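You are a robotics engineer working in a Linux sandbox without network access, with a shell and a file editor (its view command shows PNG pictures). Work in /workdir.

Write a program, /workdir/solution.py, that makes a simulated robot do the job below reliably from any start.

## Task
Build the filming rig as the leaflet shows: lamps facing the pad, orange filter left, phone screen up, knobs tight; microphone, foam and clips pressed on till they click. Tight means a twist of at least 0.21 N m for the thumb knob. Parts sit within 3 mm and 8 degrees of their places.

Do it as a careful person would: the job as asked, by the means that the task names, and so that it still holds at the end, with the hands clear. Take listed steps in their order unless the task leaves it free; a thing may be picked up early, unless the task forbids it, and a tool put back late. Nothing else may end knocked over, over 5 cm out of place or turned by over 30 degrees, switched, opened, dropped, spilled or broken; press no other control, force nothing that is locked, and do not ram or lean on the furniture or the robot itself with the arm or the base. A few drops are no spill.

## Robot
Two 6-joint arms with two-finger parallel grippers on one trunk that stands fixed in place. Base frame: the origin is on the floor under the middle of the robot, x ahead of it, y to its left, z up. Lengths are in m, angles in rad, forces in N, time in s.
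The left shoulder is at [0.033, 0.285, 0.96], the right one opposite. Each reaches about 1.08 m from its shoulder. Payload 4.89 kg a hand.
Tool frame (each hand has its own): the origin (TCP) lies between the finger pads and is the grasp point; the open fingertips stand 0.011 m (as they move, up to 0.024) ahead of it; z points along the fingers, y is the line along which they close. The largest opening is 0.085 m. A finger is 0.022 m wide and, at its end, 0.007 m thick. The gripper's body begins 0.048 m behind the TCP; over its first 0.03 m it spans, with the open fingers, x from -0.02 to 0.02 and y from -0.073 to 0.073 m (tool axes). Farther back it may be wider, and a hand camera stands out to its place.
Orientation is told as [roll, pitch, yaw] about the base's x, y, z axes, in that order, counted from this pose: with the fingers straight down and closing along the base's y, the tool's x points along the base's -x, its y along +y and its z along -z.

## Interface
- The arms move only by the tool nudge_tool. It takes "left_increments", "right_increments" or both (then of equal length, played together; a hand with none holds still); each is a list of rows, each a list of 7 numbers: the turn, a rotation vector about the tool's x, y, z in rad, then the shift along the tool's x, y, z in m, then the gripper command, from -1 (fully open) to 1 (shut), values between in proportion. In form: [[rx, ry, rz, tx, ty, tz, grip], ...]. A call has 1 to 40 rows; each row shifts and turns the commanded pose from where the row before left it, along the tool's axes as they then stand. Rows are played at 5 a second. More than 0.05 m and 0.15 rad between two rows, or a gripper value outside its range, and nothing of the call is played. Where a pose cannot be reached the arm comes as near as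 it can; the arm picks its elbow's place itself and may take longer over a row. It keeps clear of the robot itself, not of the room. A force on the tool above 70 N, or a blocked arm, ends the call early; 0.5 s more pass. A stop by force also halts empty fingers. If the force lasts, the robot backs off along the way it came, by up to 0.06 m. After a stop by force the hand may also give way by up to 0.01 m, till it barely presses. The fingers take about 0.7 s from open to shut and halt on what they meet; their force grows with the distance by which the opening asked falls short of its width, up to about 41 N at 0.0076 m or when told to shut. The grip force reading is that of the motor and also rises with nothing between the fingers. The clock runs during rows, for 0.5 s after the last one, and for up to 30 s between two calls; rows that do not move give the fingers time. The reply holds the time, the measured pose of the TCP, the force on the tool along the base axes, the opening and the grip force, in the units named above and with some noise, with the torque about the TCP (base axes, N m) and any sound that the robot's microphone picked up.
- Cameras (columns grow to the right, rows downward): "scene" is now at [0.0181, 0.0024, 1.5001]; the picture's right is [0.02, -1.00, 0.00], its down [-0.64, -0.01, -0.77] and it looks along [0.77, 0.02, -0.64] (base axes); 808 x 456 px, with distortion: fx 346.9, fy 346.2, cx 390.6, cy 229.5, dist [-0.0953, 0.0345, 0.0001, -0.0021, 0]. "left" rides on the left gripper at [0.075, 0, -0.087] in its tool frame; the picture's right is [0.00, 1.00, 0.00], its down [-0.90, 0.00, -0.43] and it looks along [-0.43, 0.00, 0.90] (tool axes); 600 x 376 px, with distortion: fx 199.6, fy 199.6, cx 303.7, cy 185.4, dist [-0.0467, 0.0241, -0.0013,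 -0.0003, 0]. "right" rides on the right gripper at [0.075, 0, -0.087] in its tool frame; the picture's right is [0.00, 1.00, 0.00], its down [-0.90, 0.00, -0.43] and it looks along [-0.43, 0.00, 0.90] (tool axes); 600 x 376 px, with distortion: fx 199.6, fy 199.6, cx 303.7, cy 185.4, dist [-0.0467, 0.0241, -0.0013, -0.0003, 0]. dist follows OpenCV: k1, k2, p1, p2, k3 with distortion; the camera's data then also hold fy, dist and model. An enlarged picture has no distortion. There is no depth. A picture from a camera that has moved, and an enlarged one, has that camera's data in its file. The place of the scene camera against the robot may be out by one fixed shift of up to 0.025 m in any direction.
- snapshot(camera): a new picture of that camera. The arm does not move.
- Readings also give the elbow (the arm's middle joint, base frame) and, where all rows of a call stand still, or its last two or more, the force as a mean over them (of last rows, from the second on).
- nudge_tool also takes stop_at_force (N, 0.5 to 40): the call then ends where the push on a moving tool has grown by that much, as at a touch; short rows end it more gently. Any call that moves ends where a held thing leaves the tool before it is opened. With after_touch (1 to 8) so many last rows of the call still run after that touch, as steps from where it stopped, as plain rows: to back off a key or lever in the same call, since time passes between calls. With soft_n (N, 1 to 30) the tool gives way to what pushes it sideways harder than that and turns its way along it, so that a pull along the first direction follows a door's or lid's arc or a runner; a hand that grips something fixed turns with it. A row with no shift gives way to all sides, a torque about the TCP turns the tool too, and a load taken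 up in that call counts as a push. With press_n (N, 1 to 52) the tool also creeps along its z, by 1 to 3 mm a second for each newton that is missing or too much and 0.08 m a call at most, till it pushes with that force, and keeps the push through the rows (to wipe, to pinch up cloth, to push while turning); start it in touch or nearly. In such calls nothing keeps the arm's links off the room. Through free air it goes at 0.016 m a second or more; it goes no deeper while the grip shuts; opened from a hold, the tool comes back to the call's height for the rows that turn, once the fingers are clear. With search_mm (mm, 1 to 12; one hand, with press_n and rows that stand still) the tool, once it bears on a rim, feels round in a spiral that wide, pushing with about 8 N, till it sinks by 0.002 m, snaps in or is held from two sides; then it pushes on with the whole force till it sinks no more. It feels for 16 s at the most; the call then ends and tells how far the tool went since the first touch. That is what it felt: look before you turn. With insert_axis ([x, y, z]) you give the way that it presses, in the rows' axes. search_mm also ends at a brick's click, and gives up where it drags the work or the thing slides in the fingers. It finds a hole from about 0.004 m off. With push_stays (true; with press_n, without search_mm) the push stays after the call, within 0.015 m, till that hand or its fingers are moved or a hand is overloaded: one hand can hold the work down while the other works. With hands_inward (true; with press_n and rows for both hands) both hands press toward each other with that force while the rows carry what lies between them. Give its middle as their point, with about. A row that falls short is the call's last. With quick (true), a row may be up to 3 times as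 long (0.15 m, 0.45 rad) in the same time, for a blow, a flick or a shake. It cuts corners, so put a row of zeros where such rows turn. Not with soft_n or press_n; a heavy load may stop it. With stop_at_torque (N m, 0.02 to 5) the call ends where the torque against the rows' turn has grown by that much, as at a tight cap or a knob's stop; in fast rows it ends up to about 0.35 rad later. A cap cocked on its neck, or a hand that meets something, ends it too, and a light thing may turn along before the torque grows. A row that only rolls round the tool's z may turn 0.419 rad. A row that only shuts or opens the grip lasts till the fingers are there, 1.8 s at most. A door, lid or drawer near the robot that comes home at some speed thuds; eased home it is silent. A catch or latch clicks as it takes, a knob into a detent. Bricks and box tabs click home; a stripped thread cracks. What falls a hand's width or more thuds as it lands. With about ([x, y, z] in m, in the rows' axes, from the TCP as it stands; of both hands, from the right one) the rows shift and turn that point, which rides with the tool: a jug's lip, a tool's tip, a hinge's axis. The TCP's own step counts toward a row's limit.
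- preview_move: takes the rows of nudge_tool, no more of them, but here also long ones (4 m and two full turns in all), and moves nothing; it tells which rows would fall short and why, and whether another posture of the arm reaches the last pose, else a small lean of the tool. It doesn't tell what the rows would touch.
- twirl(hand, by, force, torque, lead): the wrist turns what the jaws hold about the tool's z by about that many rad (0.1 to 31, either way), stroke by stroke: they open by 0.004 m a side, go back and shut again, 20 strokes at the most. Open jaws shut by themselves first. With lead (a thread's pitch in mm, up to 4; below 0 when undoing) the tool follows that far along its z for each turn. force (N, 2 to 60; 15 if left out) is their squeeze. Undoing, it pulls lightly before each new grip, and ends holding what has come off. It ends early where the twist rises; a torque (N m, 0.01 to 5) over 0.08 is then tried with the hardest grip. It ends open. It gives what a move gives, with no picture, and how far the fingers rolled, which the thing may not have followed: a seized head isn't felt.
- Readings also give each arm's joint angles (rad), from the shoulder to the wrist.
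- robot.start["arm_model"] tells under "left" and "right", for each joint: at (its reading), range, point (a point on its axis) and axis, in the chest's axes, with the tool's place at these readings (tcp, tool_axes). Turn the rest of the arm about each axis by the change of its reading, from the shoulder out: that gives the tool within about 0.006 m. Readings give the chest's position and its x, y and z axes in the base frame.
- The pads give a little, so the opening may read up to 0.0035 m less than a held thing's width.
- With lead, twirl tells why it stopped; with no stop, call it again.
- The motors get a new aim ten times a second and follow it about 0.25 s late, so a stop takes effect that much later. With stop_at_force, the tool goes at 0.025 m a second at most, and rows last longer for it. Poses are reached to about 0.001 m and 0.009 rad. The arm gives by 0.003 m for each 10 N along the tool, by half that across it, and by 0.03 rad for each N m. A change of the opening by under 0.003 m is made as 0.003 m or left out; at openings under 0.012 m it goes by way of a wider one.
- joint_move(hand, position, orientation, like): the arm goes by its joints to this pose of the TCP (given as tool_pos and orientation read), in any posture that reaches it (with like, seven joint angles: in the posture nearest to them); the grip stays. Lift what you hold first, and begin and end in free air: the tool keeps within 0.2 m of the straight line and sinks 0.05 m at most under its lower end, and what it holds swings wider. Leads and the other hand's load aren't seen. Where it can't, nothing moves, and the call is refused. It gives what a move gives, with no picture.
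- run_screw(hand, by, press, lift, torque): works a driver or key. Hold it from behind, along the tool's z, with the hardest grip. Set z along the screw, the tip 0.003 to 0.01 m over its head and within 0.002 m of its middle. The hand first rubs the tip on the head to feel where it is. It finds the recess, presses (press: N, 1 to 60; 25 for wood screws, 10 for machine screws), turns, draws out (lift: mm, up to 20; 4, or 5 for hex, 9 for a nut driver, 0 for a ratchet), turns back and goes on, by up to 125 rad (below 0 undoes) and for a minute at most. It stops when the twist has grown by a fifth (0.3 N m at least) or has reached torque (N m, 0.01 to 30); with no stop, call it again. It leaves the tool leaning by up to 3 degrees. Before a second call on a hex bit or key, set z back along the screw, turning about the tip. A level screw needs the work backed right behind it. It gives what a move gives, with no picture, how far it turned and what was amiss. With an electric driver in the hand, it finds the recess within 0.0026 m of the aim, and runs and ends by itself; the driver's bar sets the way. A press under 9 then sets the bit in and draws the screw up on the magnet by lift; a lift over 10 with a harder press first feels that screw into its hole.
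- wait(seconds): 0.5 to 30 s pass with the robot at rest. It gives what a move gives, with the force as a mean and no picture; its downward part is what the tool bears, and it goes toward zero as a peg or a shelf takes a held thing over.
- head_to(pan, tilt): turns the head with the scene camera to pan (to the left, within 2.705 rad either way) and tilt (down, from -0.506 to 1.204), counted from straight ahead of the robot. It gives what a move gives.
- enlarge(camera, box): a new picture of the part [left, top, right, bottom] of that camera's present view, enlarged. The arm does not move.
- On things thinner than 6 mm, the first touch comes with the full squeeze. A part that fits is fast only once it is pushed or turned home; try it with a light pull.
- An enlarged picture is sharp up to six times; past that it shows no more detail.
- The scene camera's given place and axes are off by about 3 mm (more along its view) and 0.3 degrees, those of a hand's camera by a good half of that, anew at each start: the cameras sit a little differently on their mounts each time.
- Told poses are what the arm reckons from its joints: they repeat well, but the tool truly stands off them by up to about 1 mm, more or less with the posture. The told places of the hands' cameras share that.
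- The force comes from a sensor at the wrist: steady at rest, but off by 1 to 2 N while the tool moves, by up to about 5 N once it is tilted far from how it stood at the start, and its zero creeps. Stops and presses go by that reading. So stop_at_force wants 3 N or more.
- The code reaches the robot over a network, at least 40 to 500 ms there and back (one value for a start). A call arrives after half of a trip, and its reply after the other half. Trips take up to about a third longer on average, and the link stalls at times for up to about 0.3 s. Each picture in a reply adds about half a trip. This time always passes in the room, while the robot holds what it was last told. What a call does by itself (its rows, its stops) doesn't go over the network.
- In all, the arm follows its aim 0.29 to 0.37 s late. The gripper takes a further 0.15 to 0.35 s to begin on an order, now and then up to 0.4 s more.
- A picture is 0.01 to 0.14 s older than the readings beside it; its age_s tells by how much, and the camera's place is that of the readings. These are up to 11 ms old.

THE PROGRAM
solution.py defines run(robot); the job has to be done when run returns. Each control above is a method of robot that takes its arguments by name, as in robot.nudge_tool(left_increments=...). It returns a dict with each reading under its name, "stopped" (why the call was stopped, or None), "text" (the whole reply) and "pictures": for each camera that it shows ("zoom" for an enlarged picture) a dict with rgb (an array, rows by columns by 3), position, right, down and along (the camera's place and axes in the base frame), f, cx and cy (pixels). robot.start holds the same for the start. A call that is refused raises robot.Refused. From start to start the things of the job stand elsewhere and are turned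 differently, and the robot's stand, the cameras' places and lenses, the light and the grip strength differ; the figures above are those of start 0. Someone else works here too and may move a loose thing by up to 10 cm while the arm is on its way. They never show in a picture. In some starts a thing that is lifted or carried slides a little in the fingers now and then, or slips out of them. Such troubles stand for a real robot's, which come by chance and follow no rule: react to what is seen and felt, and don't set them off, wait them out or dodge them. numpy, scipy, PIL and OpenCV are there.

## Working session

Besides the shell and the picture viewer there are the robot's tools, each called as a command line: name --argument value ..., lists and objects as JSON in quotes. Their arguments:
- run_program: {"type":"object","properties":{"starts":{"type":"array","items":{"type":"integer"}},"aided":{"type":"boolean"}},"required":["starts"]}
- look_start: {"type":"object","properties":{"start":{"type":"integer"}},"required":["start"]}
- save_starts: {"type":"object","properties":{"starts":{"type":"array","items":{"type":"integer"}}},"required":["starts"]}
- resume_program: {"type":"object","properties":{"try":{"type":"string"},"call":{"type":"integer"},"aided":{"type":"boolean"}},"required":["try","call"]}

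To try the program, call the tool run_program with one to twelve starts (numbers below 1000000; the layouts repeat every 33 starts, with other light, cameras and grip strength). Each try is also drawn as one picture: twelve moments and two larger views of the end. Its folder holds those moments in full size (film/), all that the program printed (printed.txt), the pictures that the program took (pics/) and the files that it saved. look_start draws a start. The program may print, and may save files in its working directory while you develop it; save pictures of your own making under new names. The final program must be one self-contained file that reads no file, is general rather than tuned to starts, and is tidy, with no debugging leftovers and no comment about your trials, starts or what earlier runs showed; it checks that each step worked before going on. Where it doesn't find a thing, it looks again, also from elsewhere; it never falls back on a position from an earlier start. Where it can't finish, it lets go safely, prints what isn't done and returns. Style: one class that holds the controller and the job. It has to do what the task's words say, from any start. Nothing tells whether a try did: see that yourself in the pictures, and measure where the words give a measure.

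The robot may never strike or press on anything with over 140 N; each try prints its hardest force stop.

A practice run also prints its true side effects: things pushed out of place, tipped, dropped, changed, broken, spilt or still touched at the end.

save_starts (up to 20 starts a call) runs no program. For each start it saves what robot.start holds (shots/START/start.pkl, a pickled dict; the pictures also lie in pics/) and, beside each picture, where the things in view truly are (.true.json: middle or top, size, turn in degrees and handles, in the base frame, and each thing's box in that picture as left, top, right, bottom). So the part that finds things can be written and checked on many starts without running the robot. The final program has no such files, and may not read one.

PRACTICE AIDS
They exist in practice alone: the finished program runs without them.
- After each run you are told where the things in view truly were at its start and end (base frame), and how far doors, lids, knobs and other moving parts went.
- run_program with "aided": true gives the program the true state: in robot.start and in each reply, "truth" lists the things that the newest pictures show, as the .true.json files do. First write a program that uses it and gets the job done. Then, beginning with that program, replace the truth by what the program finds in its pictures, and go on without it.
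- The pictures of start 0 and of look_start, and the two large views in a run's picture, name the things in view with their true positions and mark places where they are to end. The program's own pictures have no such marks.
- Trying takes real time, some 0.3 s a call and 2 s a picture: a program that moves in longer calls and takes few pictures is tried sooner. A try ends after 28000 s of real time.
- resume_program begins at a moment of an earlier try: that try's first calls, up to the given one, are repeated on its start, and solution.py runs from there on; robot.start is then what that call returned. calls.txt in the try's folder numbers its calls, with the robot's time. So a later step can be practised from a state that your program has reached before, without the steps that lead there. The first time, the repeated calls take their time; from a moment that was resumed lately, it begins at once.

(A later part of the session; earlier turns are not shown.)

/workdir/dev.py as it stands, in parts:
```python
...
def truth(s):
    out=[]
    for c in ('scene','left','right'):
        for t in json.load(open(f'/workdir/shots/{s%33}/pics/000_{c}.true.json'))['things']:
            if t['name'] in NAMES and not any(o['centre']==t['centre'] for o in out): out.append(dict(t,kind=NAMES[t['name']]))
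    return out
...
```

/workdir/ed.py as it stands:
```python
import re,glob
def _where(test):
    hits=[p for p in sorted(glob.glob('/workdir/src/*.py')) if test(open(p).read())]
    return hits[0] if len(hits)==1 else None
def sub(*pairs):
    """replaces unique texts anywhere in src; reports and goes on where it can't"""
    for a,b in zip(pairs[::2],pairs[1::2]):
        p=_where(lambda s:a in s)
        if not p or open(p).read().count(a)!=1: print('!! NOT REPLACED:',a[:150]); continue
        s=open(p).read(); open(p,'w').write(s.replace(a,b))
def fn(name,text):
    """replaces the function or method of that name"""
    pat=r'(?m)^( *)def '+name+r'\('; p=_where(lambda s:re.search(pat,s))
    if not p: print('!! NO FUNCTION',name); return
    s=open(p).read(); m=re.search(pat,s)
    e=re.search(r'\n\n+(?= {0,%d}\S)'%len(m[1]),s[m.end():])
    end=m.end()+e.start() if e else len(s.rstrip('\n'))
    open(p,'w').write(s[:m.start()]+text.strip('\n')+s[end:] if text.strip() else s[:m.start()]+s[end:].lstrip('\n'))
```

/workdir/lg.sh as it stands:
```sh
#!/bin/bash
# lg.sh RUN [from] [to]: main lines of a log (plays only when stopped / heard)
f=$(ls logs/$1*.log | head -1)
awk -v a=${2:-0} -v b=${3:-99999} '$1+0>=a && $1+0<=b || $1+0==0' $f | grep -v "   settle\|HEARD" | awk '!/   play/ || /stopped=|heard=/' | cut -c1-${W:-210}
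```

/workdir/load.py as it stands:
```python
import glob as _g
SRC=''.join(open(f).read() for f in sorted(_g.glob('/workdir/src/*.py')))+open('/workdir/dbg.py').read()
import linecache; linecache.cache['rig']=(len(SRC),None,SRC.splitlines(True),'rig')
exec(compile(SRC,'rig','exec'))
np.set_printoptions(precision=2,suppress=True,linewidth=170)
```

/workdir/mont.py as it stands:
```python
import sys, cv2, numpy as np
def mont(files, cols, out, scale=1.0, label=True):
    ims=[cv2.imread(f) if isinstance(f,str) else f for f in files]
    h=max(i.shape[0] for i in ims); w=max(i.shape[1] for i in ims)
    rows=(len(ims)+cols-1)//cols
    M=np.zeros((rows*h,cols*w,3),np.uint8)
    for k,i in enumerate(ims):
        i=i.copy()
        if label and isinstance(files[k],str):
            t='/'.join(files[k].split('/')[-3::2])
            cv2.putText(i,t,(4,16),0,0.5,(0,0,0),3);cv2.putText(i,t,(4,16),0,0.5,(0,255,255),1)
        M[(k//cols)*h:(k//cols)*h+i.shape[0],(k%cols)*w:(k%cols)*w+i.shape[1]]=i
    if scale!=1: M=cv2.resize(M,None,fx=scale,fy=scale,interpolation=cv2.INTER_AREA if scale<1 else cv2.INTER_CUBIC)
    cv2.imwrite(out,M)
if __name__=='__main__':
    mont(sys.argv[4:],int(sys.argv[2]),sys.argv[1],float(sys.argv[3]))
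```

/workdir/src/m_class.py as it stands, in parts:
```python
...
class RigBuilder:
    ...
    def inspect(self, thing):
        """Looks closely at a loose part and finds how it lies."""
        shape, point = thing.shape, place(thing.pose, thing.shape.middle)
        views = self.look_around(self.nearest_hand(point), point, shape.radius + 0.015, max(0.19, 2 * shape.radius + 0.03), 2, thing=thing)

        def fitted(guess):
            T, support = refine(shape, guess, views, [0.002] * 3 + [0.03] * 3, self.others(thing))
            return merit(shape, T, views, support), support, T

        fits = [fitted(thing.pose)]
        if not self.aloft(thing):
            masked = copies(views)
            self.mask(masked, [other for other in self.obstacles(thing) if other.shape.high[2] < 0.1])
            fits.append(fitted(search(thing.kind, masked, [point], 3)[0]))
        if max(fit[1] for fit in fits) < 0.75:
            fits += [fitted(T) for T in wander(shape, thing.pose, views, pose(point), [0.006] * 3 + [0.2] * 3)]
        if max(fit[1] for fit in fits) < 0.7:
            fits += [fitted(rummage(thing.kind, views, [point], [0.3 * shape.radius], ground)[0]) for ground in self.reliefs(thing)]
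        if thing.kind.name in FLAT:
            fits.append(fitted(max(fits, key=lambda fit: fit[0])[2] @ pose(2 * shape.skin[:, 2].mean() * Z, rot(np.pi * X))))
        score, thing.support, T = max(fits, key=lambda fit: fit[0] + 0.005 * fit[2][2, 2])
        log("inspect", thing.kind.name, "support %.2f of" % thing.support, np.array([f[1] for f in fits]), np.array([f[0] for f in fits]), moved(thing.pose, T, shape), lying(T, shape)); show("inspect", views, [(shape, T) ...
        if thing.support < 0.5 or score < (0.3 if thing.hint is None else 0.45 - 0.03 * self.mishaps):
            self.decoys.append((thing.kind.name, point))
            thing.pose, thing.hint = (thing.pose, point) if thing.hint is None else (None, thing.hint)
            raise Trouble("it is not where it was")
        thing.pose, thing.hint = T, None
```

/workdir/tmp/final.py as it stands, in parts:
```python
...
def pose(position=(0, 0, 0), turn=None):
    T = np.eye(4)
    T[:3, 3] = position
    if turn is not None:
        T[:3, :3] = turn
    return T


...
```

```bash
cd /workdir && export OMP_NUM_THREADS=1 PYTHONPATH=.:$PYTHONPATH && python - <<'E'
from dev import *
for s in range(33):
    print(s,[(t['kind'],t['tilt']) for t in truth(s) if t['kind'] in('pad','bridge','phone') and t['tilt']>20],end='; ')
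E
echo; sed -n '/^  52 /,/^ 175 /p' logs/033_start153.log | grep -v "settle\|shares\|recheck\|stock\|play left [45] {}" | cut -c1-210 | head -70
```

```text
0 []; 1 []; 2 []; 3 []; 4 []; 5 []; 6 []; 7 []; 8 []; 9 []; 10 []; 11 []; 12 []; 13 []; 14 []; 15 []; 16 []; 17 []; 18 []; 19 []; 20 []; 21 []; 22 []; 23 []; 24 []; 25 []; 26 []; 27 []; 28 []; 29 []; 30 []; 31 []; 32 []; 
  52   173 hold [0.94 0.9  0.89 0.79 0.82 0.91 0.88] d [-0.8  0.  -0.3] r [-0.1 -0.5  0.2] open 58.5 1 
  53   180    play left 37 {} miss [  1.1   5.6 109.3] [-6.8 -5.1  1.9] F [-0.9  0.4 -0.5] open 58.5 
  53   180 TROUBLE the arm was held up on its way
  53   180 ==== checkpoint pad real 280 cpu 68 MB 363
  54   187    play left 26 {} miss [ 0.5 -1.7  1. ] [0.2 0.1 0. ] F [ 0.5 -0.1 -0.8] open 58.5 
  55   191    play right 16 {} miss [ 0.2 -0.2  0. ] [ 0.1  0.1 -0.2] F [-0.1  0.1  0.2] open 85.1 
  57   194    play right 10 {} miss [ 0.3 -0.  -0.1] [ 0.1  0.1 -0.2] F [ 0.1 -1.   0.9] open 85.1 
  59   197    play right 9 {} miss [ 0.1  0.  -0.2] [-0.1  0.1 -0. ] F [ 0.  -0.9  1.2] open 85.1 
  61   204    play right 32 {} miss [0.3 0.1 0.3] [ 0.   0.1 -0.1] F [-0.3  0.6  0.3] open 85.1 
  63   207    play right 8 {} miss [ 0.4 -0.1  0.2] [-0.   0.  -0.1] F [0.1 0.  0.4] open 85.1 
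  65   212    play right 17 {} miss [ 0.  -0.2  0.6] [ 0.   0.1 -0.2] F [ 0.2 -0.2  0.2] open 85.1 
  67   215    play right 10 {} miss [-0.4  0.3 -0. ] [ 0.   0.1 -0.2] F [-0.5  0.2  0. ] open 85.1 
  69   219    play right 15 {} miss [-0.1  0.3 -0.1] [-0.2  0.1  0. ] F [-0.5 -0.1  0.2] open 85.1 
  71   222    play right 10 {} miss [ 0.   0.  -0.1] [-0.1 -0.1  0. ] F [ 0.2  0.7 -0.1] open 85.1 
  73   230    play right 32 {} miss [ 0.5 -0.2  0.4] [-0.1  0.1  0.3] F [-0.2  0.5  0. ] open 85.1 
  74   234    play left 17 {} miss [ 0.4  1.2 -0.4] [-0.   0.   0.4] F [ 0.2 -0.5 -0.9] open 58.1 
  76   237    play left 7 {} miss [0.5 0.7 0.3] [0.  0.2 0.2] F [-0.3 -0.9 -1.5] open 58.1 
  78   240    play left 10 {} miss [ 0.6 -0.1 -0.4] [0.2 0.  0. ] F [-0.9 -0.6 -1.3] open 58.1 
  80   245    play left 15 {} miss [-0.  -0.2 -0.6] [ 0.1 -0.2 -0. ] F [ 0.3  0.3 -0.4] open 58.1 
  84   254    play left 29 {} miss [ 0.2 -0.1 -0.2] [-0.   0.1 -0.2] F [-0.8 -0.4 -1.2] open 58.1 
  85   254 rig [0.73 0.72] d [ 0.3 -0.1  0.1] r [ 0.   0.  -0.1]
  86   265    play left 29 {} miss [0.1 0.2 0. ] [ 0.   0.1 -0.1] F [-0.8  0.1 -0.7] open 58.1 
  87   270    play right 21 {} miss [ 0.3 -0.4  0.3] [0.2 0.  0.1] F [-0.4  0.4  0.1] open 85.1 
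  89   275    play right 15 {} miss [ 0.7 -0.5  0.6] [0.1 0.2 0.2] F [-0.2 -0.1  1.3] open 85.1 
  90   275 base 0.82 d [-0.4 -0.2  0.2] r [-0.  -0.   0.1] at [764. -43. 760.] up [ 0. -0.  1.] low 740.5
  91   275 hold [0.94 0.87 0.91 0.88 0.53 0.94 0.87] d [-1.  -0.1  1.2] r [0.  0.3 0.2] open 58.1 2 SLID
  92   290    play right 23 {} miss [ 0.2 -0.4 -0.3] [ 0.1 -0.  -0.2] F [-0.1 -0.1  0.2] open 85.1 
  93   296    play left 25 {} miss [-0.1  0.2  0.1] [ 0.2 -0.   0.2] F [-1.3  1.2 -0.2] open 58.1 
  94   296 hold [0.93 0.88 0.82 0.76 0.82 0.29 0.33] d [ 0.1 -0.  -0.2] r [ 0. -0.  0.] open 58.1 2 
  95   298    play left 3 {} miss [-0.3  0.4  0.1] [ 0.2 -0.   0.2] F [-1.6  0.8 -0.7] open 58.1 
  96   301    play left 17 {'stop_at_force': 4} miss [-0.2  0.5  5.5] [0.2 0.1 0.2] F [-1.1  1.5  0.9] open 58.1 stopped=stopped in row 13 (left hand): FORCE
  96   301 PUT off [ 0.7 -0.1 -2.4] r [ 0.1  0.2 -0.2] F [-1.1  1.5  0.9]
  97   302    play left 1 {} miss [-0.2  0.6  0. ] [0.2 0.1 0.2] F [-0.9  1.4  0.5] open 73.3 
  98   304    play left 6 {} miss [ 0.   0.4 -0.4] [0.2 0.1 0.2] F [-1.1  0.9 -0.8] open 73.3 
  98   304 TROUBLE it has to be gripped anew
  98   304 ==== checkpoint pad real 356 cpu 86 MB 368
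  99   308    play left 12 {} miss [-0.3 -0.1 -0.5] [0.1 0.1 0.1] F [-1.1  0.3 -0.9] open 73.3 
 101   312    play left 14 {} miss [-0.3  0.  -0.4] [0.1 0.1 0. ] F [ 0.5 -0.8 -0.1] open 73.3 
 102   312 inspect pad support 0.95 of [0.84 0.95 0.94] [0.61 0.87 0.63] d [-1.4  0.6 -2.1] r [  0.2 180.    0.6] at [858. 250. 755.] up [0. 0. 1.] low 748.2
 102   312 PLAN pad 0.87 left True tilt [0.17 0.01] w 58.20
 103   315    play left 1 {} miss [-0.3 -0.2 -0.2] [ 0.1  0.2 -0.1] F [ 0.8 -1.  -0.2] open 77.9 
 104   320    play left 21 {} miss [-0.1  0.2 -0.1] [0.2 0.2 0.1] F [-0.4  0.7 -0.3] open 77.9 
 105   320 pick pad left gap 78.2 support 1.00 d [ 0.1 -0.7 -0.4] r [-0.   0.1 -0. ]
 107   326    play left 14 {'stop_at_force': 7} miss [ 0.2 -0.2  0. ] [0.2 0.1 0.2] F [-0.4 -0.1  0.5] open 77.9 
 108   328    play left 1 {} miss [ 0.3 -0.2  0.3] [ 0.2  0.  -0.1] F [-0.4  0.2  2.7] open 58.1 
 109   330    play left 9 {'stop_at_force': 20} miss [ 0.  -0.1 -0.3] [ 0.2  0.  -0.1] F [ 0.2 -0.4 -1.3] open 58.1 
 110   330 hold [0.97 0.97] d [0.5 0.1 0.8] r [ 0.2 -0.4  0.1] open 58.1 1 
 111   339    play left 32 {} miss [-0.5  0.3 -0.4] [ 0.1 -0.1  0.2] F [ 0.1 -0.3 -0.4] open 58.1 
 114   341   peek spread 0.39
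 114   341 host base 2 support 0.93 d [-1.59  0.49 -0.39] r [-0.02 -0.2   0.27] lean [-0.21  0.02]
 116   344 hold [0.99 0.99] d [-0.  -0.1 -0. ] r [0.1 0.  0. ] open 58.1 4 
 120   352    play left 16 {'stop_at_force': 6} miss [ 0.4  0.2 10. ] [ 0.2  0.3 -0. ] F [-0.4  0.   0.9] open 58.1 stopped=stopped in row 10 (left hand): FORCE
 120   352 IN short 2.0 off [0.2 0.4 2. ] r [ 0.1  0.4 -0. ] F [-0.4  0.   0.9]
 121   354    play left 1 {} miss [0.3 0.2 0.1] [ 0.2  0.2 -0. ] F [-0.3  0.  -0.3] open 73.3 
 122   356    play left 6 {} miss [ 0.9 -0.6  0.1] [ 0.2  0.2 -0. ] F [-0.2  0.4 -0.6] open 73.3 
 123   356 RESULT pad 1 1.00 [-0.27  0.03  0.43] 0.2 deg
 123   356 ==== checkpoint microphone real 383 cpu 90 MB 368
 124   363    play left 30 {} miss [0.4 0.  0.9] [-0.2  0.  -0.2] F [ 0.  -0.2 -0.7] open 73.3 
 125   368    play right 20 {} miss [-0.2 -0.9 -0.3] [-0.1 -0.2 -0.3] F [-0.2  0.2 -0.9] open 85.1 
 127   371    play right 11 {} miss [-0.4 -0.9 -0.5] [ 0.2 -0.1 -0. ] F [-0.4  0.4  0.8] open 85.1 
 128   371 inspect microphone support 0.95 of [0.95 0.95] [0.83 0.82] d [ 2.9 -1.7  0.8] r [-0.2 -0.1 -0.2] at [ 890. -436.  793.] up [ 0. -0.  1.] low 748.8
 128   371 PLAN microphone 0.00 right True tilt [0.22 0.22] w 17.80
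 129   375    play right 1 {} miss [-0.4 -0.3 -0.4] [ 0.2 -0.1 -0.2] F [-0.4  0.6  0.5] open 38.0 
 130   378    play right 14 {} miss [-0.4 -0.1 -0.3] [-0.   0.3 -0. ] F [ 0.2 -0.1  0.1] open 38.0 
 131   378 pick microphone right gap 37.8 support 0.98 d [-0.8  0.1 -0. ] r [-0.1 -0.   0.1]
 132   380    play right 4 {} miss [ 0.4 -0.4 -0.2] [ 0.1  0.3 -0.1] F [0.  0.  0.3] open 38.0 
 133   382    play right 5 {} miss [-0.9  0.5 -0.4] [ 0.  -0.2 -0.1] F [ 0.2 -0.4  0.3] open 38.0 
 134   384    play right 5 {} miss [-0.  -0.2 -0.2] [ 0.  -0.2 -0.1] F [ 0.1 -0.8 -0.3] open 38.0 
 135   387    play right 14 {'stop_at_force': 7} miss [ 0.1  0.3 -0.2] [ 0.  -0.2 -0.1] F [-0.1 -0.1  0.1] open 38.0 
 136   389    play right 1 {} miss [0.2 0.3 0. ] [ 0.  -0.2 -0.1] F [ 0.3 -0.2  0.2] open 17.9 
```

```bash
cd /workdir && export OMP_NUM_THREADS=1 PYTHONPATH=.:$PYTHONPATH && cat > tmp/e.py <<'E'
from ed import *
sub('''        if thing.kind.name in FLAT:
            fits.append(fitted(max(fits, key=lambda fit: fit[0])[2] @ pose(2 * shape.skin[:, 2].mean() * Z, rot(np.pi * X))))
''','''        if thing.kind.name in FLAT:
            over = pose(2 * shape.skin[:, 2].mean() * Z, rot(np.pi * X))
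            fits.append(fitted(max(fits, key=lambda fit: fit[0])[2] @ over))
            fits.append(fitted(fits[-1][2] @ over))
''')
E
python tmp/e.py; W=190 ./lg.sh 033_start153 163 168; W=190 ./lg.sh 033_start155 128 133; grep -A3 "TROUBLE it is not" logs/033_start15[35].log | head -0; grep "stock foam" logs/033_start15[35].log; sed -n '/^ 69[0-9] /,$p' logs/033_start151.log | grep -v "settle\|shares\|recheck\|stock\|play [a-z]* [0-9]* {}" | cut -c1-200 | head -70
```

```text
   0     0 ==== checkpoint base real 27 cpu 10 MB 187
 165   449 inspect foam support 0.80 of [0.8  0.74] [0.78 0.72] d [ 0.4 -0.8  0.3] r [0.2 0.5 0. ] at [ 829. -456.  765.] up [-0.01  0.    1.  ] low 748.2
 165   449 PLAN foam 0.13 right True tilt [0.59 0.56] w 30.00
 168   457 pick foam right gap 44.0 support 0.49 d [-0.   3.3 -0.1] r [ 0.  0. -0.]
 168   457 TROUBLE it is not where it was
 168   457 ==== checkpoint foam real 432 cpu 96 MB 368
   0     0 ==== checkpoint base real 20 cpu 10 MB 187
 130   330 inspect lamp support 0.83 of [0.83 0.82] [0.49 0.48] d [-0.5  0.8 -0.7] r [0.1 0.1 0.2] at [685. 305. 772.] up [0. 0. 1.] low 747.3
 130   330 PLAN right lamp 0.12 left True tilt [14.88 14.98] w 39.70
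 133   337 pick lamp left gap 59.7 support 0.54 d [2.1 0.8 0. ] r [-0.  -0.  -0.1]
 133   337 TROUBLE it is not where it was
 133   337 ==== checkpoint lamp real 398 cpu 97 MB 362
logs/033_start153.log:  39    94 stock foam at [ 828. -455.  765.] up [-0. -0.  1.] low 748.0 
logs/033_start153.log: 204   537 stock foam at [ 851. -369.  765.] up [ 0. -0.  1.] low 748.1 d [22.4 86.8 -0.2] r [-0.2 -0.6 13.3]
logs/033_start155.log:  38    92 stock foam at [826. -65. 755.] up [1. 0. 0.] low 739.9 
 693  1810    play left 23 {'stop_at_force': 6} miss [-0.6  0.2  9.2] [-0.1 -0.1  0. ] F [0.7 2.1 0.7] open 70.7 stopped=stopped in row 18 (left hand): FORCE
 693  1810 IN short 1.2 off [-0.1 -0.5  1.2] r [ 0.1 -0.1  0. ] F [0.7 2.1 0.7]
 695  1815    play left 19 {'stop_at_force': 24} miss [ 0.6  0.1 16.8] [0.1 0.2 0. ] F [-0.5  1.8  2. ] open 70.7 stopped=stopped in row 15 (left hand): FORCE
 695  1815 PUSHED 24 [-0.5  1.8  2. ]
 697  1818    play left 4 {'stop_at_force': 10} miss [ 0.7 -0.3 -1.2] [ 0.1  0.1 -0. ] F [ 0.   1.8 -1.2] open 70.7 
 698  1820    play left 10 {'stop_at_force': 6} miss [ 0.3 -0.5  7.6] [ 0.2  0.  -0.1] F [0.6 1.3 1. ] open 70.7 stopped=stopped in row 6 (left hand): FORCE
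 698  1820 CLIP ASIDE 2.20 0
 699  1823    play left 19 {'stop_at_force': 24} miss [ 0.4 -0.5 16.4] [ 0.  0. -0.] F [-0.3  0.9  3.2] open 70.7 stopped=stopped in row 16 (left hand): FORCE
 699  1823 PUSHED 24 [-0.3  0.9  3.2]
 701  1827    play left 5 {'stop_at_force': 10} miss [ 0.5  0.  -1.5] [ 0.  0. -0.] F [ 0.3  1.3 -1.3] open 70.7 
 702  1828    play left 10 {'stop_at_force': 6} miss [-0.1 -0.1  6.8] [ 0.1  0.1 -0. ] F [0.1 1.5 0.6] open 70.7 stopped=stopped in row 6 (left hand): FORCE
 702  1828 CLIP ASIDE -2.20 0
 703  1832    play left 19 {'stop_at_force': 24} miss [ 0.1 -0.1 16.7] [0.  0.2 0. ] F [0.1 1.9 2.3] open 70.7 stopped=stopped in row 15 (left hand): FORCE
 703  1832 PUSHED 24 [0.1 1.9 2.3]
 705  1836    play left 7 {'stop_at_force': 10} miss [ 0.8 -0.4 -0.8] [ 0.1  0.1 -0.1] F [ 0.1  2.  -0.8] open 70.7 
 706  1837    play left 10 {'stop_at_force': 6} miss [0.6 0.6 7.5] [0.1 0.1 0. ] F [-1.   4.  -0.5] open 70.7 stopped=stopped in row 4 (left hand): FORCE
 706  1837 CLIP ASIDE 4.40 0
 707  1841    play left 19 {'stop_at_force': 24} miss [ 0.4  0.7 16.3] [0.4 0.2 0. ] F [-0.6  2.   2.1] open 70.7 stopped=stopped in row 16 (left hand): FORCE
 707  1841 PUSHED 24 [-0.6  2.   2.1]
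 709  1844    play left 6 {'stop_at_force': 10} miss [ 0.5  0.7 -0.5] [-0.2  0.1  0. ] F [ 0.5  1.6 -1. ] open 70.7 
 710  1846    play left 10 {'stop_at_force': 6} miss [-0.1  0.6  7. ] [-0.2  0.1  0. ] F [0.4 1.5 0.4] open 70.7 stopped=stopped in row 6 (left hand): FORCE
 710  1846 CLIP ASIDE -4.40 0
 711  1850    play left 19 {'stop_at_force': 24} miss [ 0.4  0.6 16.8] [0.  0.2 0. ] F [-0.6  2.   1.1] open 70.7 stopped=stopped in row 15 (left hand): FORCE
 711  1850 PUSHED 24 [-0.6  2.   1.1]
 713  1853    play left 6 {'stop_at_force': 10} miss [ 0.6  0.2 -0.7] [0.  0.1 0. ] F [ 0.8  2.  -0.8] open 70.7 
 714  1855    play left 10 {'stop_at_force': 6} miss [0.  0.1 6.7] [ 0.   0.1 -0. ] F [0.1 1.7 0.7] open 70.7 stopped=stopped in row 6 (left hand): FORCE
 714  1855 CLIP ASIDE 0 0
 715  1859    play left 19 {'stop_at_force': 24} miss [ 0.  -0.6 16.9] [ 0.   0.1 -0. ] F [-0.1  2.   2. ] open 70.7 stopped=stopped in row 15 (left hand): FORCE
 715  1859 PUSHED 24 [-0.1  2.   2. ]
 721  1873    play left 26 {'stop_at_force': 5} miss [ 0.7 -0.4 14.4] [-0.1  0.1 -0. ] F [-0.3  0.7  1.5] open 0.0 stopped=stopped in row 17 (left hand): FORCE
 722  1877    play left 22 {'stop_at_force': 28} miss [ 1.  -0.1 19.6] [-0.1 -0.1 -0. ] F [-0.8  0.8  3.4] open 0.0 stopped=stopped in row 18 (left hand): FORCE
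 722  1877 PUSHED 28 [-0.8  0.8  3.4]
 723  1878 PRESSED left clip -0.60
 727  1887    play left 25 {'stop_at_force': 5} miss [ 0.7 -0.3 15.4] [-0.1 -0.1 -0. ] F [-0.6  0.8  1.6] open 0.0 stopped=stopped in row 15 (left hand): FORCE
 728  1892    play left 26 {'stop_at_force': 34} miss [ 1.2 -0.1 24.1] [-0.  -0.5 -0. ] F [-0.8  1.1  3.2] open 0.0 stopped=stopped in row 22 (left hand): FORCE
 728  1892 PUSHED 34 [-0.8  1.1  3.2]
 729  1893 PRESSED left clip 0.74
 733  1902    play left 26 {'stop_at_force': 5} miss [ 0.6 -0.3 15.8] [-0.1  0.1 -0. ] F [-0.6  1.2  1.2] open 0.0 stopped=stopped in row 15 (left hand): FORCE
 734  1907    play left 30 {'stop_at_force': 40} miss [ 1.2 -0.4 27.8] [-0.  -0.3 -0. ] F [-1.1  0.5  3.5] open 0.0 stopped=stopped in row 25 (left hand): FORCE
 734  1907 PUSHED 40 [-1.1  0.5  3.5]
 735  1909 PRESSED left clip 0.64
 736  1911 TROUBLE it gives no click
 736  1911 ==== checkpoint clip real 1103 cpu 130 MB 363
 740  1917 inspect clip support 0.96 of [0.96] [0.9] d [-0.3  4.7 -0.3] r [-0.7 -0.1  0.8] at [841. 203. 912.] up [ 0.02 -0.    1.  ] low 902.7
 740  1917 PLAN left clip 0.44 left True tilt [0.94 0.26] w 71.00
 743  1923 pick clip left gap 85.0 support 1.00 d [-0.1 -0.2  0. ] r [0.1 0.  0.1]
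 748  1934    play left 14 {'stop_at_force': 7} miss [ 0.1 -0.5 -0. ] [-0.2 -0.1 -0.2] F [-0.3  0.9  0.5] open 85.1 
 750  1940    play left 11 {'stop_at_force': 20} miss [-0.3 -0.2 -0.2] [-0.2 -0.1 -0.1] F [-0.5  0.8 -0.2] open 70.7 
 751  1940 hold [1. 1.] d [-0.4 -0.1 -0.4] r [0.  0.1 0. ] open 70.7 1 
 755  1946   peek spread 0.36
 755  1946 host bridge 2 support 0.94 d [-0.32  0.42 -0.12] r [-0.03  0.03  0.05] lean [-0.01  0.28]
 757  1949 hold [0.99 0.99] d [ 0. -0. -0.] r [0.  0.2 0. ] open 70.7 4 
 760  1957    play left 23 {'stop_at_force': 6} miss [ 0.  -0.3  9.3] [-0.1 -0.3  0.1] F [-1.   0.6  2. ] open 70.7 stopped=stopped in row 18 (left hand): FORCE
 760  1957 IN short 1.3 off [0.4 0.1 1.3] r [ 0.3 -0.1  0.1] F [-1.   0.6  2. ]
 762  1962    HEARD ['heard: snap']
 762  1962    play left 19 {'stop_at_force': 24} miss [ 0.  -0.8 15.9] [-0.5  0.2  0.1] F [-2.9 -0.5  4.2] open 70.7 stopped=stopped in row 17 (left hand): FORCE heard=snap
 762  1962 PUSHED 24 [-2.9 -0.5  4.2]
 766  1967 RESULT left clip 1 1.00 [-0.13 -0.19  0.06] 0.1 deg
 766  1967 ==== checkpoint end real 1132 cpu 132 MB 363
 770  1975 base 0.85 d [-0.2 -0.8  0. ] r [ 0.  0. -0.] at [810. 159. 759.] up [0.01 0.   1.  ] low 737.5
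 770  1975 RESULT pad 2 0.89 [ 0.29 -1.11 -0.55] 0.6 deg
 770  1975 RESULT microphone 2 0.00 [0. 0. 0.] 0.0 deg
 776  1987 RESULT microphone 3 0.99 [ 0.2  -0.25 -0.38] 0.7 deg
 776  1987 RESULT foam 2 1.00 [ 0.05 -0.04 -0.13] 0.0 deg
 776  1987 RESULT left lamp 2 0.88 [-0.53 -0.42  0.91] 0.4 deg
 776  1987 RESULT right lamp 2 0.91 [ 0.4  -1.41  0.33] 0.1 deg
 776  1987 RESULT left battery 2 0.85 [ 0.32 -0.3  -0.18] 0.3 deg
 776  1987 RESULT right battery 2 1.00 [0.57 0.41 0.72] 0.1 deg
 776  1987 RESULT orange filter 2 0.96 [ 0.47 -0.08 -0.39] 0.4 deg
 776  1987 RESULT blue filter 2 0.95 [ 0.61 -0.55 -0.23] 0.3 deg
```

```bash
cd /workdir; ls; wc -l src/*.py; cat solution.py | head -30
```

```text
__pycache__
base0.py
build.py
caltest.py
data
dbg.py
dev.py
devsolution.py
ed.py
findtest.py
lg.sh
load.py
logs
measure.py
mont.py
padfit.py
pics
plain.py
plantest.py
runs
shots
showfit.py
sm.py
solution.py
src
src_bak_017
src_bak_019
src_bak_020
src_bak_021
src_bak_022
src_bak_024
src_bak_026
src_bak_027
src_bak_029
src_bak_031
start0
tmp
tones.py
tri.py
util.py
zooms.py
   192 src/a_geom.py
    88 src/b_shapes.py
   197 src/c_vision.py
   131 src/d_arm.py
   255 src/e_find.py
   178 src/f_kinds.py
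   476 src/m_class.py
    98 src/n_plan.py
   596 src/o_act.py
  2211 total
import os
os.environ['OMP_NUM_THREADS']=os.environ['OPENBLAS_NUM_THREADS']='1'
import sys; sys.path.insert(0,'/workdir')
from load import run
```

run_program --starts '[157,159,160,161,162,169,170,176]'

```text
start 157: the program ran to its end; ended at 1651 s after 697 calls; force stops 0; side effects: none; picture: runs/036_start157/film.png
truly, at the start (base frame, m): rig base middle [0.772, 0.063, 0.76], turned 24.0 degrees; linen stage pad middle [0.883, 0.377, 0.754], turned -89.0 degrees; shoe lamp middle [0.705, 0.293, 0.772], turned -81.0 degrees; lamp battery middle [0.625, 0.224, 0.759], turned -90.0 degrees; orange lamp filter middle [0.76, 0.362, 0.774], turned -91.0 degrees; rig upright middle [0.913, 0.274, 0.834], turned -91.0 degrees; shoe lamp middle [0.651, -0.165, 0.772], turned 54.0 degrees; lamp battery middle [0.666, -0.108, 0.767], turned 10.0 degrees; blue lamp filter middle [0.752, -0.223, 0.774], turned -94.0 degrees; rig upright middle [0.913, -0.149, 0.834], turned -94.0 degrees; phone bridge middle [0.742, 0.434, 0.76], turned -3.0 degrees; phone middle [0.73, -0.327, 0.76], turned -4.0 degrees; microphone middle [0.889, -0.338, 0.792], turned -94.0 degrees; foam windshield middle [0.889, -0.108, 0.765], turned -100.0 degrees; thumb knob middle [0.763, 0.282, 0.757], turned -91.0 degrees; phone clip middle [0.833, 0.279, 0.757], turned -1.0 degrees
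truly, at the end (base frame, m): rig base middle [0.772, 0.063, 0.76], turned 24.0 degrees; linen stage pad middle [0.776, 0.054, 0.756], turned -156.0 degrees; shoe lamp middle [0.87, 0.052, 0.774], turned -156.0 degrees; lamp battery middle [0.875, 0.055, 0.794], turned 24.0 degrees; orange lamp filter middle [0.726, -0.012, 0.788], turned -156.0 degrees; rig upright middle [0.86, 0.135, 0.836], turned -67.0 degrees; shoe lamp middle [0.715, -0.017, 0.774], turned 24.0 degrees; lamp battery middle [0.709, -0.02, 0.794], turned 24.0 degrees; blue lamp filter middle [0.858, 0.047, 0.788], turned -156.0 degrees; rig upright middle [0.659, 0.045, 0.836], turned -67.0 degrees; phone bridge middle [0.76, 0.09, 0.906], turned 24.0 degrees; phone middle [0.759, 0.09, 0.912], turned 24.0 degrees; microphone middle [0.796, 0.144, 0.794], turned -115.0 degrees; foam windshield middle [0.796, 0.144, 0.837], turned 23.0 degrees; thumb knob middle [0.86, 0.135, 0.917], turned 99.0 degrees; phone clip middle [0.796, 0.106, 0.913], turned 24.0 degrees
The rig is built.

start 159: the program ran to its end; ended at 2099 s after 831 calls; force stops 0; side effects: none; picture: runs/036_start159/film.png
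truly, at the start (base frame, m): rig base middle [0.798, 0.065, 0.76], turned -93.0 degrees; linen stage pad middle [0.868, 0.367, 0.754], turned -88.0 degrees; shoe lamp middle [0.644, 0.25, 0.772], turned -16.0 degrees; lamp battery middle [0.861, 0.297, 0.767], turned 158.0 degrees; orange lamp filter middle [0.745, 0.35, 0.774], turned -90.0 degrees; rig upright middle [0.9, 0.265, 0.834], turned -90.0 degrees; shoe lamp middle [0.654, -0.175, 0.772], turned -174.0 degrees; lamp battery middle [0.63, -0.363, 0.767], turned -23.0 degrees; blue lamp filter middle [0.745, -0.23, 0.774], turned -90.0 degrees; rig upright middle [0.9, -0.145, 0.834], turned -90.0 degrees; phone bridge middle [0.825, 0.468, 0.761], turned 163.0 degrees; phone middle [0.73, -0.335, 0.76], turned 0.0 degrees; microphone middle [0.89, -0.335, 0.792], turned -90.0 degrees; foam windshield middle [0.87, -0.376, 0.765], turned 68.0 degrees; thumb knob middle [0.765, 0.283, 0.757], turned 33.0 degrees; phone clip middle [0.82, 0.269, 0.757], turned 0.0 degrees
truly, at the end (base frame, m): rig base middle [0.798, 0.065, 0.76], turned -93.0 degrees; linen stage pad middle [0.788, 0.066, 0.756], turned -93.0 degrees; shoe lamp middle [0.754, 0.153, 0.774], turned -93.0 degrees; lamp battery middle [0.754, 0.159, 0.794], turned -93.0 degrees; orange lamp filter middle [0.753, 0.141, 0.788], turned 87.0 degrees; rig upright middle [0.835, 0.174, 0.836], turned -95.0 degrees; shoe lamp middle [0.744, -0.017, 0.774], turned 87.0 degrees; lamp battery middle [0.744, -0.022, 0.794], turned 87.0 degrees; blue lamp filter middle [0.745, -0.004, 0.788], turned -93.0 degrees; rig upright middle [0.822, -0.046, 0.836], turned -5.0 degrees; phone bridge middle [0.829, 0.064, 0.906], turned 87.0 degrees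; phone middle [0.829, 0.064, 0.912], turned -93.0 degrees; microphone middle [0.859, 0.007, 0.794], turned 177.0 degrees; foam windshield middle [0.859, 0.007, 0.837], turned -46.0 degrees; thumb knob middle [0.835, 0.174, 0.917], turned 16.0 degrees; phone clip middle [0.831, 0.104, 0.913], turned -93.0 degrees
The rig is built.

start 160: the program ran to its end; ended at 2233 s after 822 calls; force stops 0; side effects: none; picture: runs/036_start160/film.png
truly, at the start (base frame, m): rig base middle [0.8, 0.07, 0.76], turned 17.0 degrees; linen stage pad middle [0.868, 0.367, 0.754], turned -88.0 degrees; shoe lamp middle [0.684, 0.298, 0.772], turned 26.0 degrees; lamp battery middle [0.598, 0.308, 0.745], turned 12.0 degrees; orange lamp filter middle [0.745, 0.35, 0.774], turned -90.0 degrees; rig upright middle [0.9, 0.265, 0.834], turned -90.0 degrees; shoe lamp middle [0.694, -0.157, 0.772], turned -122.0 degrees; lamp battery middle [0.864, -0.202, 0.767], turned 77.0 degrees; blue lamp filter middle [0.755, -0.245, 0.774], turned -84.0 degrees; rig upright middle [0.901, -0.145, 0.834], turned -84.0 degrees; phone bridge middle [0.78, 0.464, 0.764], turned 0.0 degrees; phone middle [0.75, -0.351, 0.76], turned 6.0 degrees; microphone middle [0.909, -0.335, 0.792], turned -84.0 degrees; foam windshield middle [0.892, -0.263, 0.765], turned 30.0 degrees; thumb knob middle [0.752, 0.232, 0.757], turned -87.0 degrees; phone clip middle [0.821, 0.299, 0.757], turned 66.0 degrees
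truly, at the end (base frame, m): rig base middle [0.8, 0.07, 0.76], turned 17.0 degrees; linen stage pad middle [0.803, 0.06, 0.756], turned -163.0 degrees; shoe lamp middle [0.896, 0.047, 0.774], turned -163.0 degrees; lamp battery middle [0.902, 0.049, 0.794], turned 17.0 degrees; orange lamp filter middle [0.744, 0.001, 0.788], turned -163.0 degrees; rig upright middle [0.897, 0.131, 0.836], turned 106.0 degrees; shoe lamp middle [0.733, -0.002, 0.774], turned 17.0 degrees; lamp battery middle [0.727, -0.004, 0.794], turned -163.0 degrees; blue lamp filter middle [0.884, 0.043, 0.788], turned 17.0 degrees; rig upright middle [0.686, 0.067, 0.836], turned 16.0 degrees; phone bridge middle [0.791, 0.099, 0.906], turned 17.0 degrees; phone middle [0.79, 0.099, 0.912], turned 17.0 degrees; microphone middle [0.834, 0.147, 0.794], turned 7.0 degrees; foam windshield middle [0.834, 0.147, 0.837], turned -71.0 degrees; thumb knob middle [0.897, 0.131, 0.917], turned -89.0 degrees; phone clip middle [0.829, 0.111, 0.913], turned 16.0 degrees
The rig is built.

start 161: the program ran to its end; ended at 1942 s after 767 calls; force stops 0; side effects: none; picture: runs/036_start161/film.png
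truly, at the start (base frame, m): rig base middle [0.777, 0.043, 0.76], turned 4.0 degrees; linen stage pad middle [0.867, 0.374, 0.754], turned -84.0 degrees; shoe lamp middle [0.668, 0.291, 0.772], turned -64.0 degrees; lamp battery middle [0.661, 0.391, 0.767], turned -175.0 degrees; orange lamp filter middle [0.746, 0.347, 0.774], turned -85.0 degrees; rig upright middle [0.907, 0.275, 0.834], turned -85.0 degrees; shoe lamp middle [0.661, -0.199, 0.772], turned -90.0 degrees; lamp battery middle [0.692, -0.28, 0.767], turned -130.0 degrees; blue lamp filter middle [0.751, -0.242, 0.774], turned -87.0 degrees; rig upright middle [0.901, -0.149, 0.834], turned -87.0 degrees; phone bridge middle [0.854, 0.457, 0.761], turned -15.0 degrees; phone middle [0.741, -0.348, 0.76], turned 3.0 degrees; microphone middle [0.901, -0.339, 0.792], turned -87.0 degrees; foam windshield middle [0.916, -0.454, 0.757], turned -128.0 degrees; thumb knob middle [0.738, 0.296, 0.757], turned 117.0 degrees; phone clip middle [0.798, 0.239, 0.757], turned 113.0 degrees
truly, at the end (base frame, m): rig base middle [0.777, 0.043, 0.76], turned 4.0 degrees; linen stage pad middle [0.778, 0.033, 0.756], turned -176.0 degrees; shoe lamp middle [0.866, -0.001, 0.774], turned -177.0 degrees; lamp battery middle [0.872, -0.001, 0.794], turned 4.0 degrees; orange lamp filter middle [0.708, -0.011, 0.788], turned -176.0 degrees; rig upright middle [0.885, 0.08, 0.836], turned -88.0 degrees; shoe lamp middle [0.696, -0.011, 0.774], turned 4.0 degrees; lamp battery middle [0.69, -0.012, 0.794], turned -176.0 degrees; blue lamp filter middle [0.854, -0.002, 0.788], turned 3.0 degrees; rig upright middle [0.666, 0.067, 0.836], turned -178.0 degrees; phone bridge middle [0.776, 0.074, 0.906], turned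 -177.0 degrees; phone middle [0.776, 0.073, 0.912], turned 3.0 degrees; microphone middle [0.828, 0.111, 0.794], turned -26.0 degrees; foam windshield middle [0.828, 0.111, 0.837], turned 27.0 degrees; thumb knob middle [0.666, 0.067, 0.917], turned -178.0 degrees; phone clip middle [0.816, 0.076, 0.913], turned 4.0 degrees
The rig is built.

start 162: the program ran to its end; ended at 1815 s after 754 calls; force stops 0; side effects: none; picture: runs/036_start162/film.png
truly, at the start (base frame, m): rig base middle [0.759, -0.001, 0.76], turned 13.0 degrees; linen stage pad middle [0.883, 0.32, 0.754], turned -83.0 degrees; shoe lamp middle [0.699, 0.22, 0.772], turned 109.0 degrees; lamp battery middle [0.615, 0.176, 0.759], turned 45.0 degrees; orange lamp filter middle [0.762, 0.291, 0.774], turned -85.0 degrees; rig upright middle [0.924, 0.222, 0.834], turned -85.0 degrees; shoe lamp middle [0.717, -0.258, 0.772], turned 65.0 degrees; lamp battery middle [0.906, -0.135, 0.745], turned 51.0 degrees; blue lamp filter middle [0.76, -0.294, 0.774], turned -87.0 degrees; rig upright middle [0.911, -0.202, 0.834], turned -87.0 degrees; phone bridge middle [0.936, 0.402, 0.759], turned -7.0 degrees; phone middle [0.75, -0.4, 0.76], turned 3.0 degrees; microphone middle [0.91, -0.393, 0.792], turned -87.0 degrees; foam windshield middle [0.741, -0.193, 0.765], turned 53.0 degrees; thumb knob middle [0.781, 0.233, 0.757], turned 70.0 degrees; phone clip middle [0.616, 0.307, 0.748], turned -6.0 degrees
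truly, at the end (base frame, m): rig base middle [0.759, -0.001, 0.76], turned 13.0 degrees; linen stage pad middle [0.761, -0.011, 0.756], turned -167.0 degrees; shoe lamp middle [0.852, -0.03, 0.774], turned -167.0 degrees; lamp battery middle [0.682, -0.071, 0.794], turned 13.0 degrees; orange lamp filter middle [0.699, -0.066, 0.788], turned -167.0 degrees; rig upright middle [0.859, 0.054, 0.836], turned -168.0 degrees; shoe lamp middle [0.688, -0.069, 0.774], turned 13.0 degrees; lamp battery middle [0.858, -0.029, 0.794], turned 13.0 degrees; blue lamp filter middle [0.841, -0.033, 0.788], turned -167.0 degrees; rig upright middle [0.645, 0.002, 0.836], turned -78.0 degrees; phone bridge middle [0.751, 0.028, 0.907], turned 14.0 degrees; phone middle [0.751, 0.028, 0.913], turned 13.0 degrees; microphone middle [0.797, 0.074, 0.794], turned -79.0 degrees; foam windshield middle [0.797, 0.074, 0.837], turned 62.0 degrees; thumb knob middle [0.859, 0.054, 0.917], turned -8.0 degrees; phone clip middle [0.713, 0.019, 0.913], turned 14.0 degrees
The rig is built.

start 169: the program ran to its end; ended at 1976 s after 699 calls; force stops 0; side effects: none; picture: runs/036_start169/film.png
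truly, at the start (base frame, m): rig base middle [0.805, 0.112, 0.76], turned -89.0 degrees; linen stage pad middle [0.882, 0.421, 0.754], turned -86.0 degrees; shoe lamp middle [0.597, 0.323, 0.76], turned 113.0 degrees; lamp battery middle [0.78, 0.277, 0.767], turned -74.0 degrees; orange lamp filter middle [0.76, 0.4, 0.774], turned -88.0 degrees; rig upright middle [0.917, 0.32, 0.834], turned -88.0 degrees; shoe lamp middle [0.694, -0.075, 0.772], turned 31.0 degrees; lamp battery middle [0.745, -0.104, 0.767], turned -33.0 degrees; blue lamp filter middle [0.745, -0.18, 0.774], turned -90.0 degrees; rig upright middle [0.9, -0.095, 0.834], turned -90.0 degrees; phone bridge middle [0.768, 0.476, 0.76], turned -166.0 degrees; phone middle [0.73, -0.285, 0.76], turned 0.0 degrees; microphone middle [0.89, -0.285, 0.792], turned -90.0 degrees; foam windshield middle [0.947, -0.055, 0.761], turned 155.0 degrees; thumb knob middle [0.766, 0.35, 0.757], turned 152.0 degrees; phone clip middle [0.858, 0.303, 0.757], turned 147.0 degrees
truly, at the end (base frame, m): rig base middle [0.805, 0.112, 0.76], turned -89.0 degrees; linen stage pad middle [0.795, 0.111, 0.756], turned -89.0 degrees; shoe lamp middle [0.754, 0.196, 0.774], turned -89.0 degrees; lamp battery middle [0.753, 0.202, 0.794], turned -89.0 degrees; orange lamp filter middle [0.754, 0.184, 0.788], turned 90.0 degrees; rig upright middle [0.833, 0.222, 0.836], turned -91.0 degrees; shoe lamp middle [0.757, 0.026, 0.774], turned 91.0 degrees; lamp battery middle [0.756, 0.02, 0.794], turned 91.0 degrees; blue lamp filter middle [0.756, 0.037, 0.788], turned -89.0 degrees; rig upright middle [0.837, 0.003, 0.836], turned 0.0 degrees; phone bridge middle [0.835, 0.112, 0.906], turned 91.0 degrees; phone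 middle [0.835, 0.112, 0.912], turned 91.0 degrees; microphone middle [0.87, 0.058, 0.794], turned -19.0 degrees; foam windshield middle [0.87, 0.058, 0.837], turned -166.0 degrees; thumb knob middle [0.833, 0.222, 0.917], turned 125.0 degrees; phone clip middle [0.834, 0.152, 0.913], turned -88.0 degrees
The rig is built.

start 170: the program ran to its end; ended at 2112 s after 884 calls; force stops 0; side effects: none; picture: runs/036_start170/film.png
truly, at the start (base frame, m): rig base middle [0.838, 0.083, 0.76], turned 165.0 degrees; linen stage pad middle [0.915, 0.439, 0.754], turned -87.0 degrees; shoe lamp middle [0.708, 0.37, 0.772], turned 68.0 degrees; lamp battery middle [0.993, 0.518, 0.759], turned 1.0 degrees; orange lamp filter middle [0.793, 0.421, 0.774], turned -89.0 degrees; rig upright middle [0.948, 0.338, 0.834], turned -89.0 degrees; shoe lamp middle [0.677, -0.152, 0.772], turned 10.0 degrees; lamp battery middle [0.879, -0.302, 0.767], turned 100.0 degrees; blue lamp filter middle [0.795, -0.18, 0.774], turned -90.0 degrees; rig upright middle [0.95, -0.095, 0.834], turned -90.0 degrees; phone bridge middle [0.756, 0.507, 0.761], turned -166.0 degrees; phone middle [0.78, -0.285, 0.76], turned 0.0 degrees; microphone middle [0.94, -0.285, 0.792], turned -90.0 degrees; foam windshield middle [0.983, -0.269, 0.765], turned 144.0 degrees; thumb knob middle [0.791, 0.322, 0.757], turned 50.0 degrees; phone clip middle [0.907, 0.333, 0.757], turned -176.0 degrees
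truly, at the end (base frame, m): rig base middle [0.838, 0.083, 0.76], turned 165.0 degrees; linen stage pad middle [0.84, 0.093, 0.756], turned -15.0 degrees; shoe lamp middle [0.768, 0.153, 0.774], turned -15.0 degrees; lamp battery middle [0.938, 0.108, 0.794], turned -14.0 degrees; orange lamp filter middle [0.92, 0.113, 0.788], turned -15.0 degrees; rig upright middle [0.724, 0.082, 0.836], turned 165.0 degrees; shoe lamp middle [0.932, 0.11, 0.774], turned 165.0 degrees; lamp battery middle [0.762, 0.154, 0.794], turned -15.0 degrees; blue lamp filter middle [0.78, 0.15, 0.788], turned 165.0 degrees; rig upright middle [0.937, 0.026, 0.836], turned -106.0 degrees; phone bridge middle [0.83, 0.055, 0.906], turned 166.0 degrees; phone middle [0.829, 0.055, 0.912], turned 165.0 degrees; microphone middle [0.768, 0.035, 0.794], turned 76.0 degrees; foam windshield middle [0.768, 0.035, 0.837], turned 88.0 degrees; thumb knob middle [0.724, 0.082, 0.917], turned 150.0 degrees; phone clip middle [0.791, 0.065, 0.913], turned 166.0 degrees
The rig is built.

start 176: the program ran to its end; ended at 1756 s after 725 calls; force stops 0; side effects: none; picture: runs/036_start176/film.png
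truly, at the start (base frame, m): rig base middle [0.758, 0.042, 0.76], turned 9.0 degrees; linen stage pad middle [0.87, 0.382, 0.754], turned -85.0 degrees; shoe lamp middle [0.62, 0.167, 0.756], turned 56.0 degrees; lamp battery middle [0.686, 0.196, 0.745], turned -162.0 degrees; orange lamp filter middle [0.748, 0.359, 0.774], turned -87.0 degrees; rig upright middle [0.907, 0.282, 0.834], turned -87.0 degrees; shoe lamp middle [0.69, -0.177, 0.772], turned 93.0 degrees; lamp battery middle [0.614, -0.395, 0.759], turned -29.0 degrees; blue lamp filter middle [0.745, -0.23, 0.774], turned -90.0 degrees; rig upright middle [0.9, -0.145, 0.834], turned -90.0 degrees; phone bridge middle [0.839, 0.464, 0.761], turned -10.0 degrees; phone middle [0.73, -0.335, 0.76], turned 0.0 degrees; microphone middle [0.89, -0.335, 0.792], turned -90.0 degrees; foam windshield middle [0.843, -0.373, 0.765], turned 172.0 degrees; thumb knob middle [0.771, 0.252, 0.757], turned -142.0 degrees; phone clip middle [0.857, 0.263, 0.753], turned -154.0 degrees
truly, at the end (base frame, m): rig base middle [0.758, 0.042, 0.76], turned 9.0 degrees; linen stage pad middle [0.76, 0.032, 0.756], turned -171.0 degrees; shoe lamp middle [0.849, 0.006, 0.774], turned -171.0 degrees; lamp battery middle [0.855, 0.008, 0.794], turned -171.0 degrees; orange lamp filter middle [0.694, -0.019, 0.788], turned -171.0 degrees; rig upright middle [0.862, 0.089, 0.836], turned -83.0 degrees; shoe lamp middle [0.682, -0.021, 0.774], turned 9.0 degrees; lamp battery middle [0.676, -0.022, 0.794], turned -171.0 degrees; blue lamp filter middle [0.837, 0.004, 0.788], turned -171.0 degrees; rig upright middle [0.645, 0.054, 0.836], turned 8.0 degrees; phone bridge middle [0.754, 0.072, 0.906], turned -171.0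 degrees; phone middle [0.754, 0.072, 0.912], turned 9.0 degrees; microphone middle [0.802, 0.114, 0.794], turned -81.0 degrees; foam windshield middle [0.802, 0.114, 0.837], turned 58.0 degrees; thumb knob middle [0.862, 0.089, 0.917], turned 113.0 degrees; phone clip middle [0.793, 0.078, 0.913], turned -171.0 degrees
The rig is built.
```

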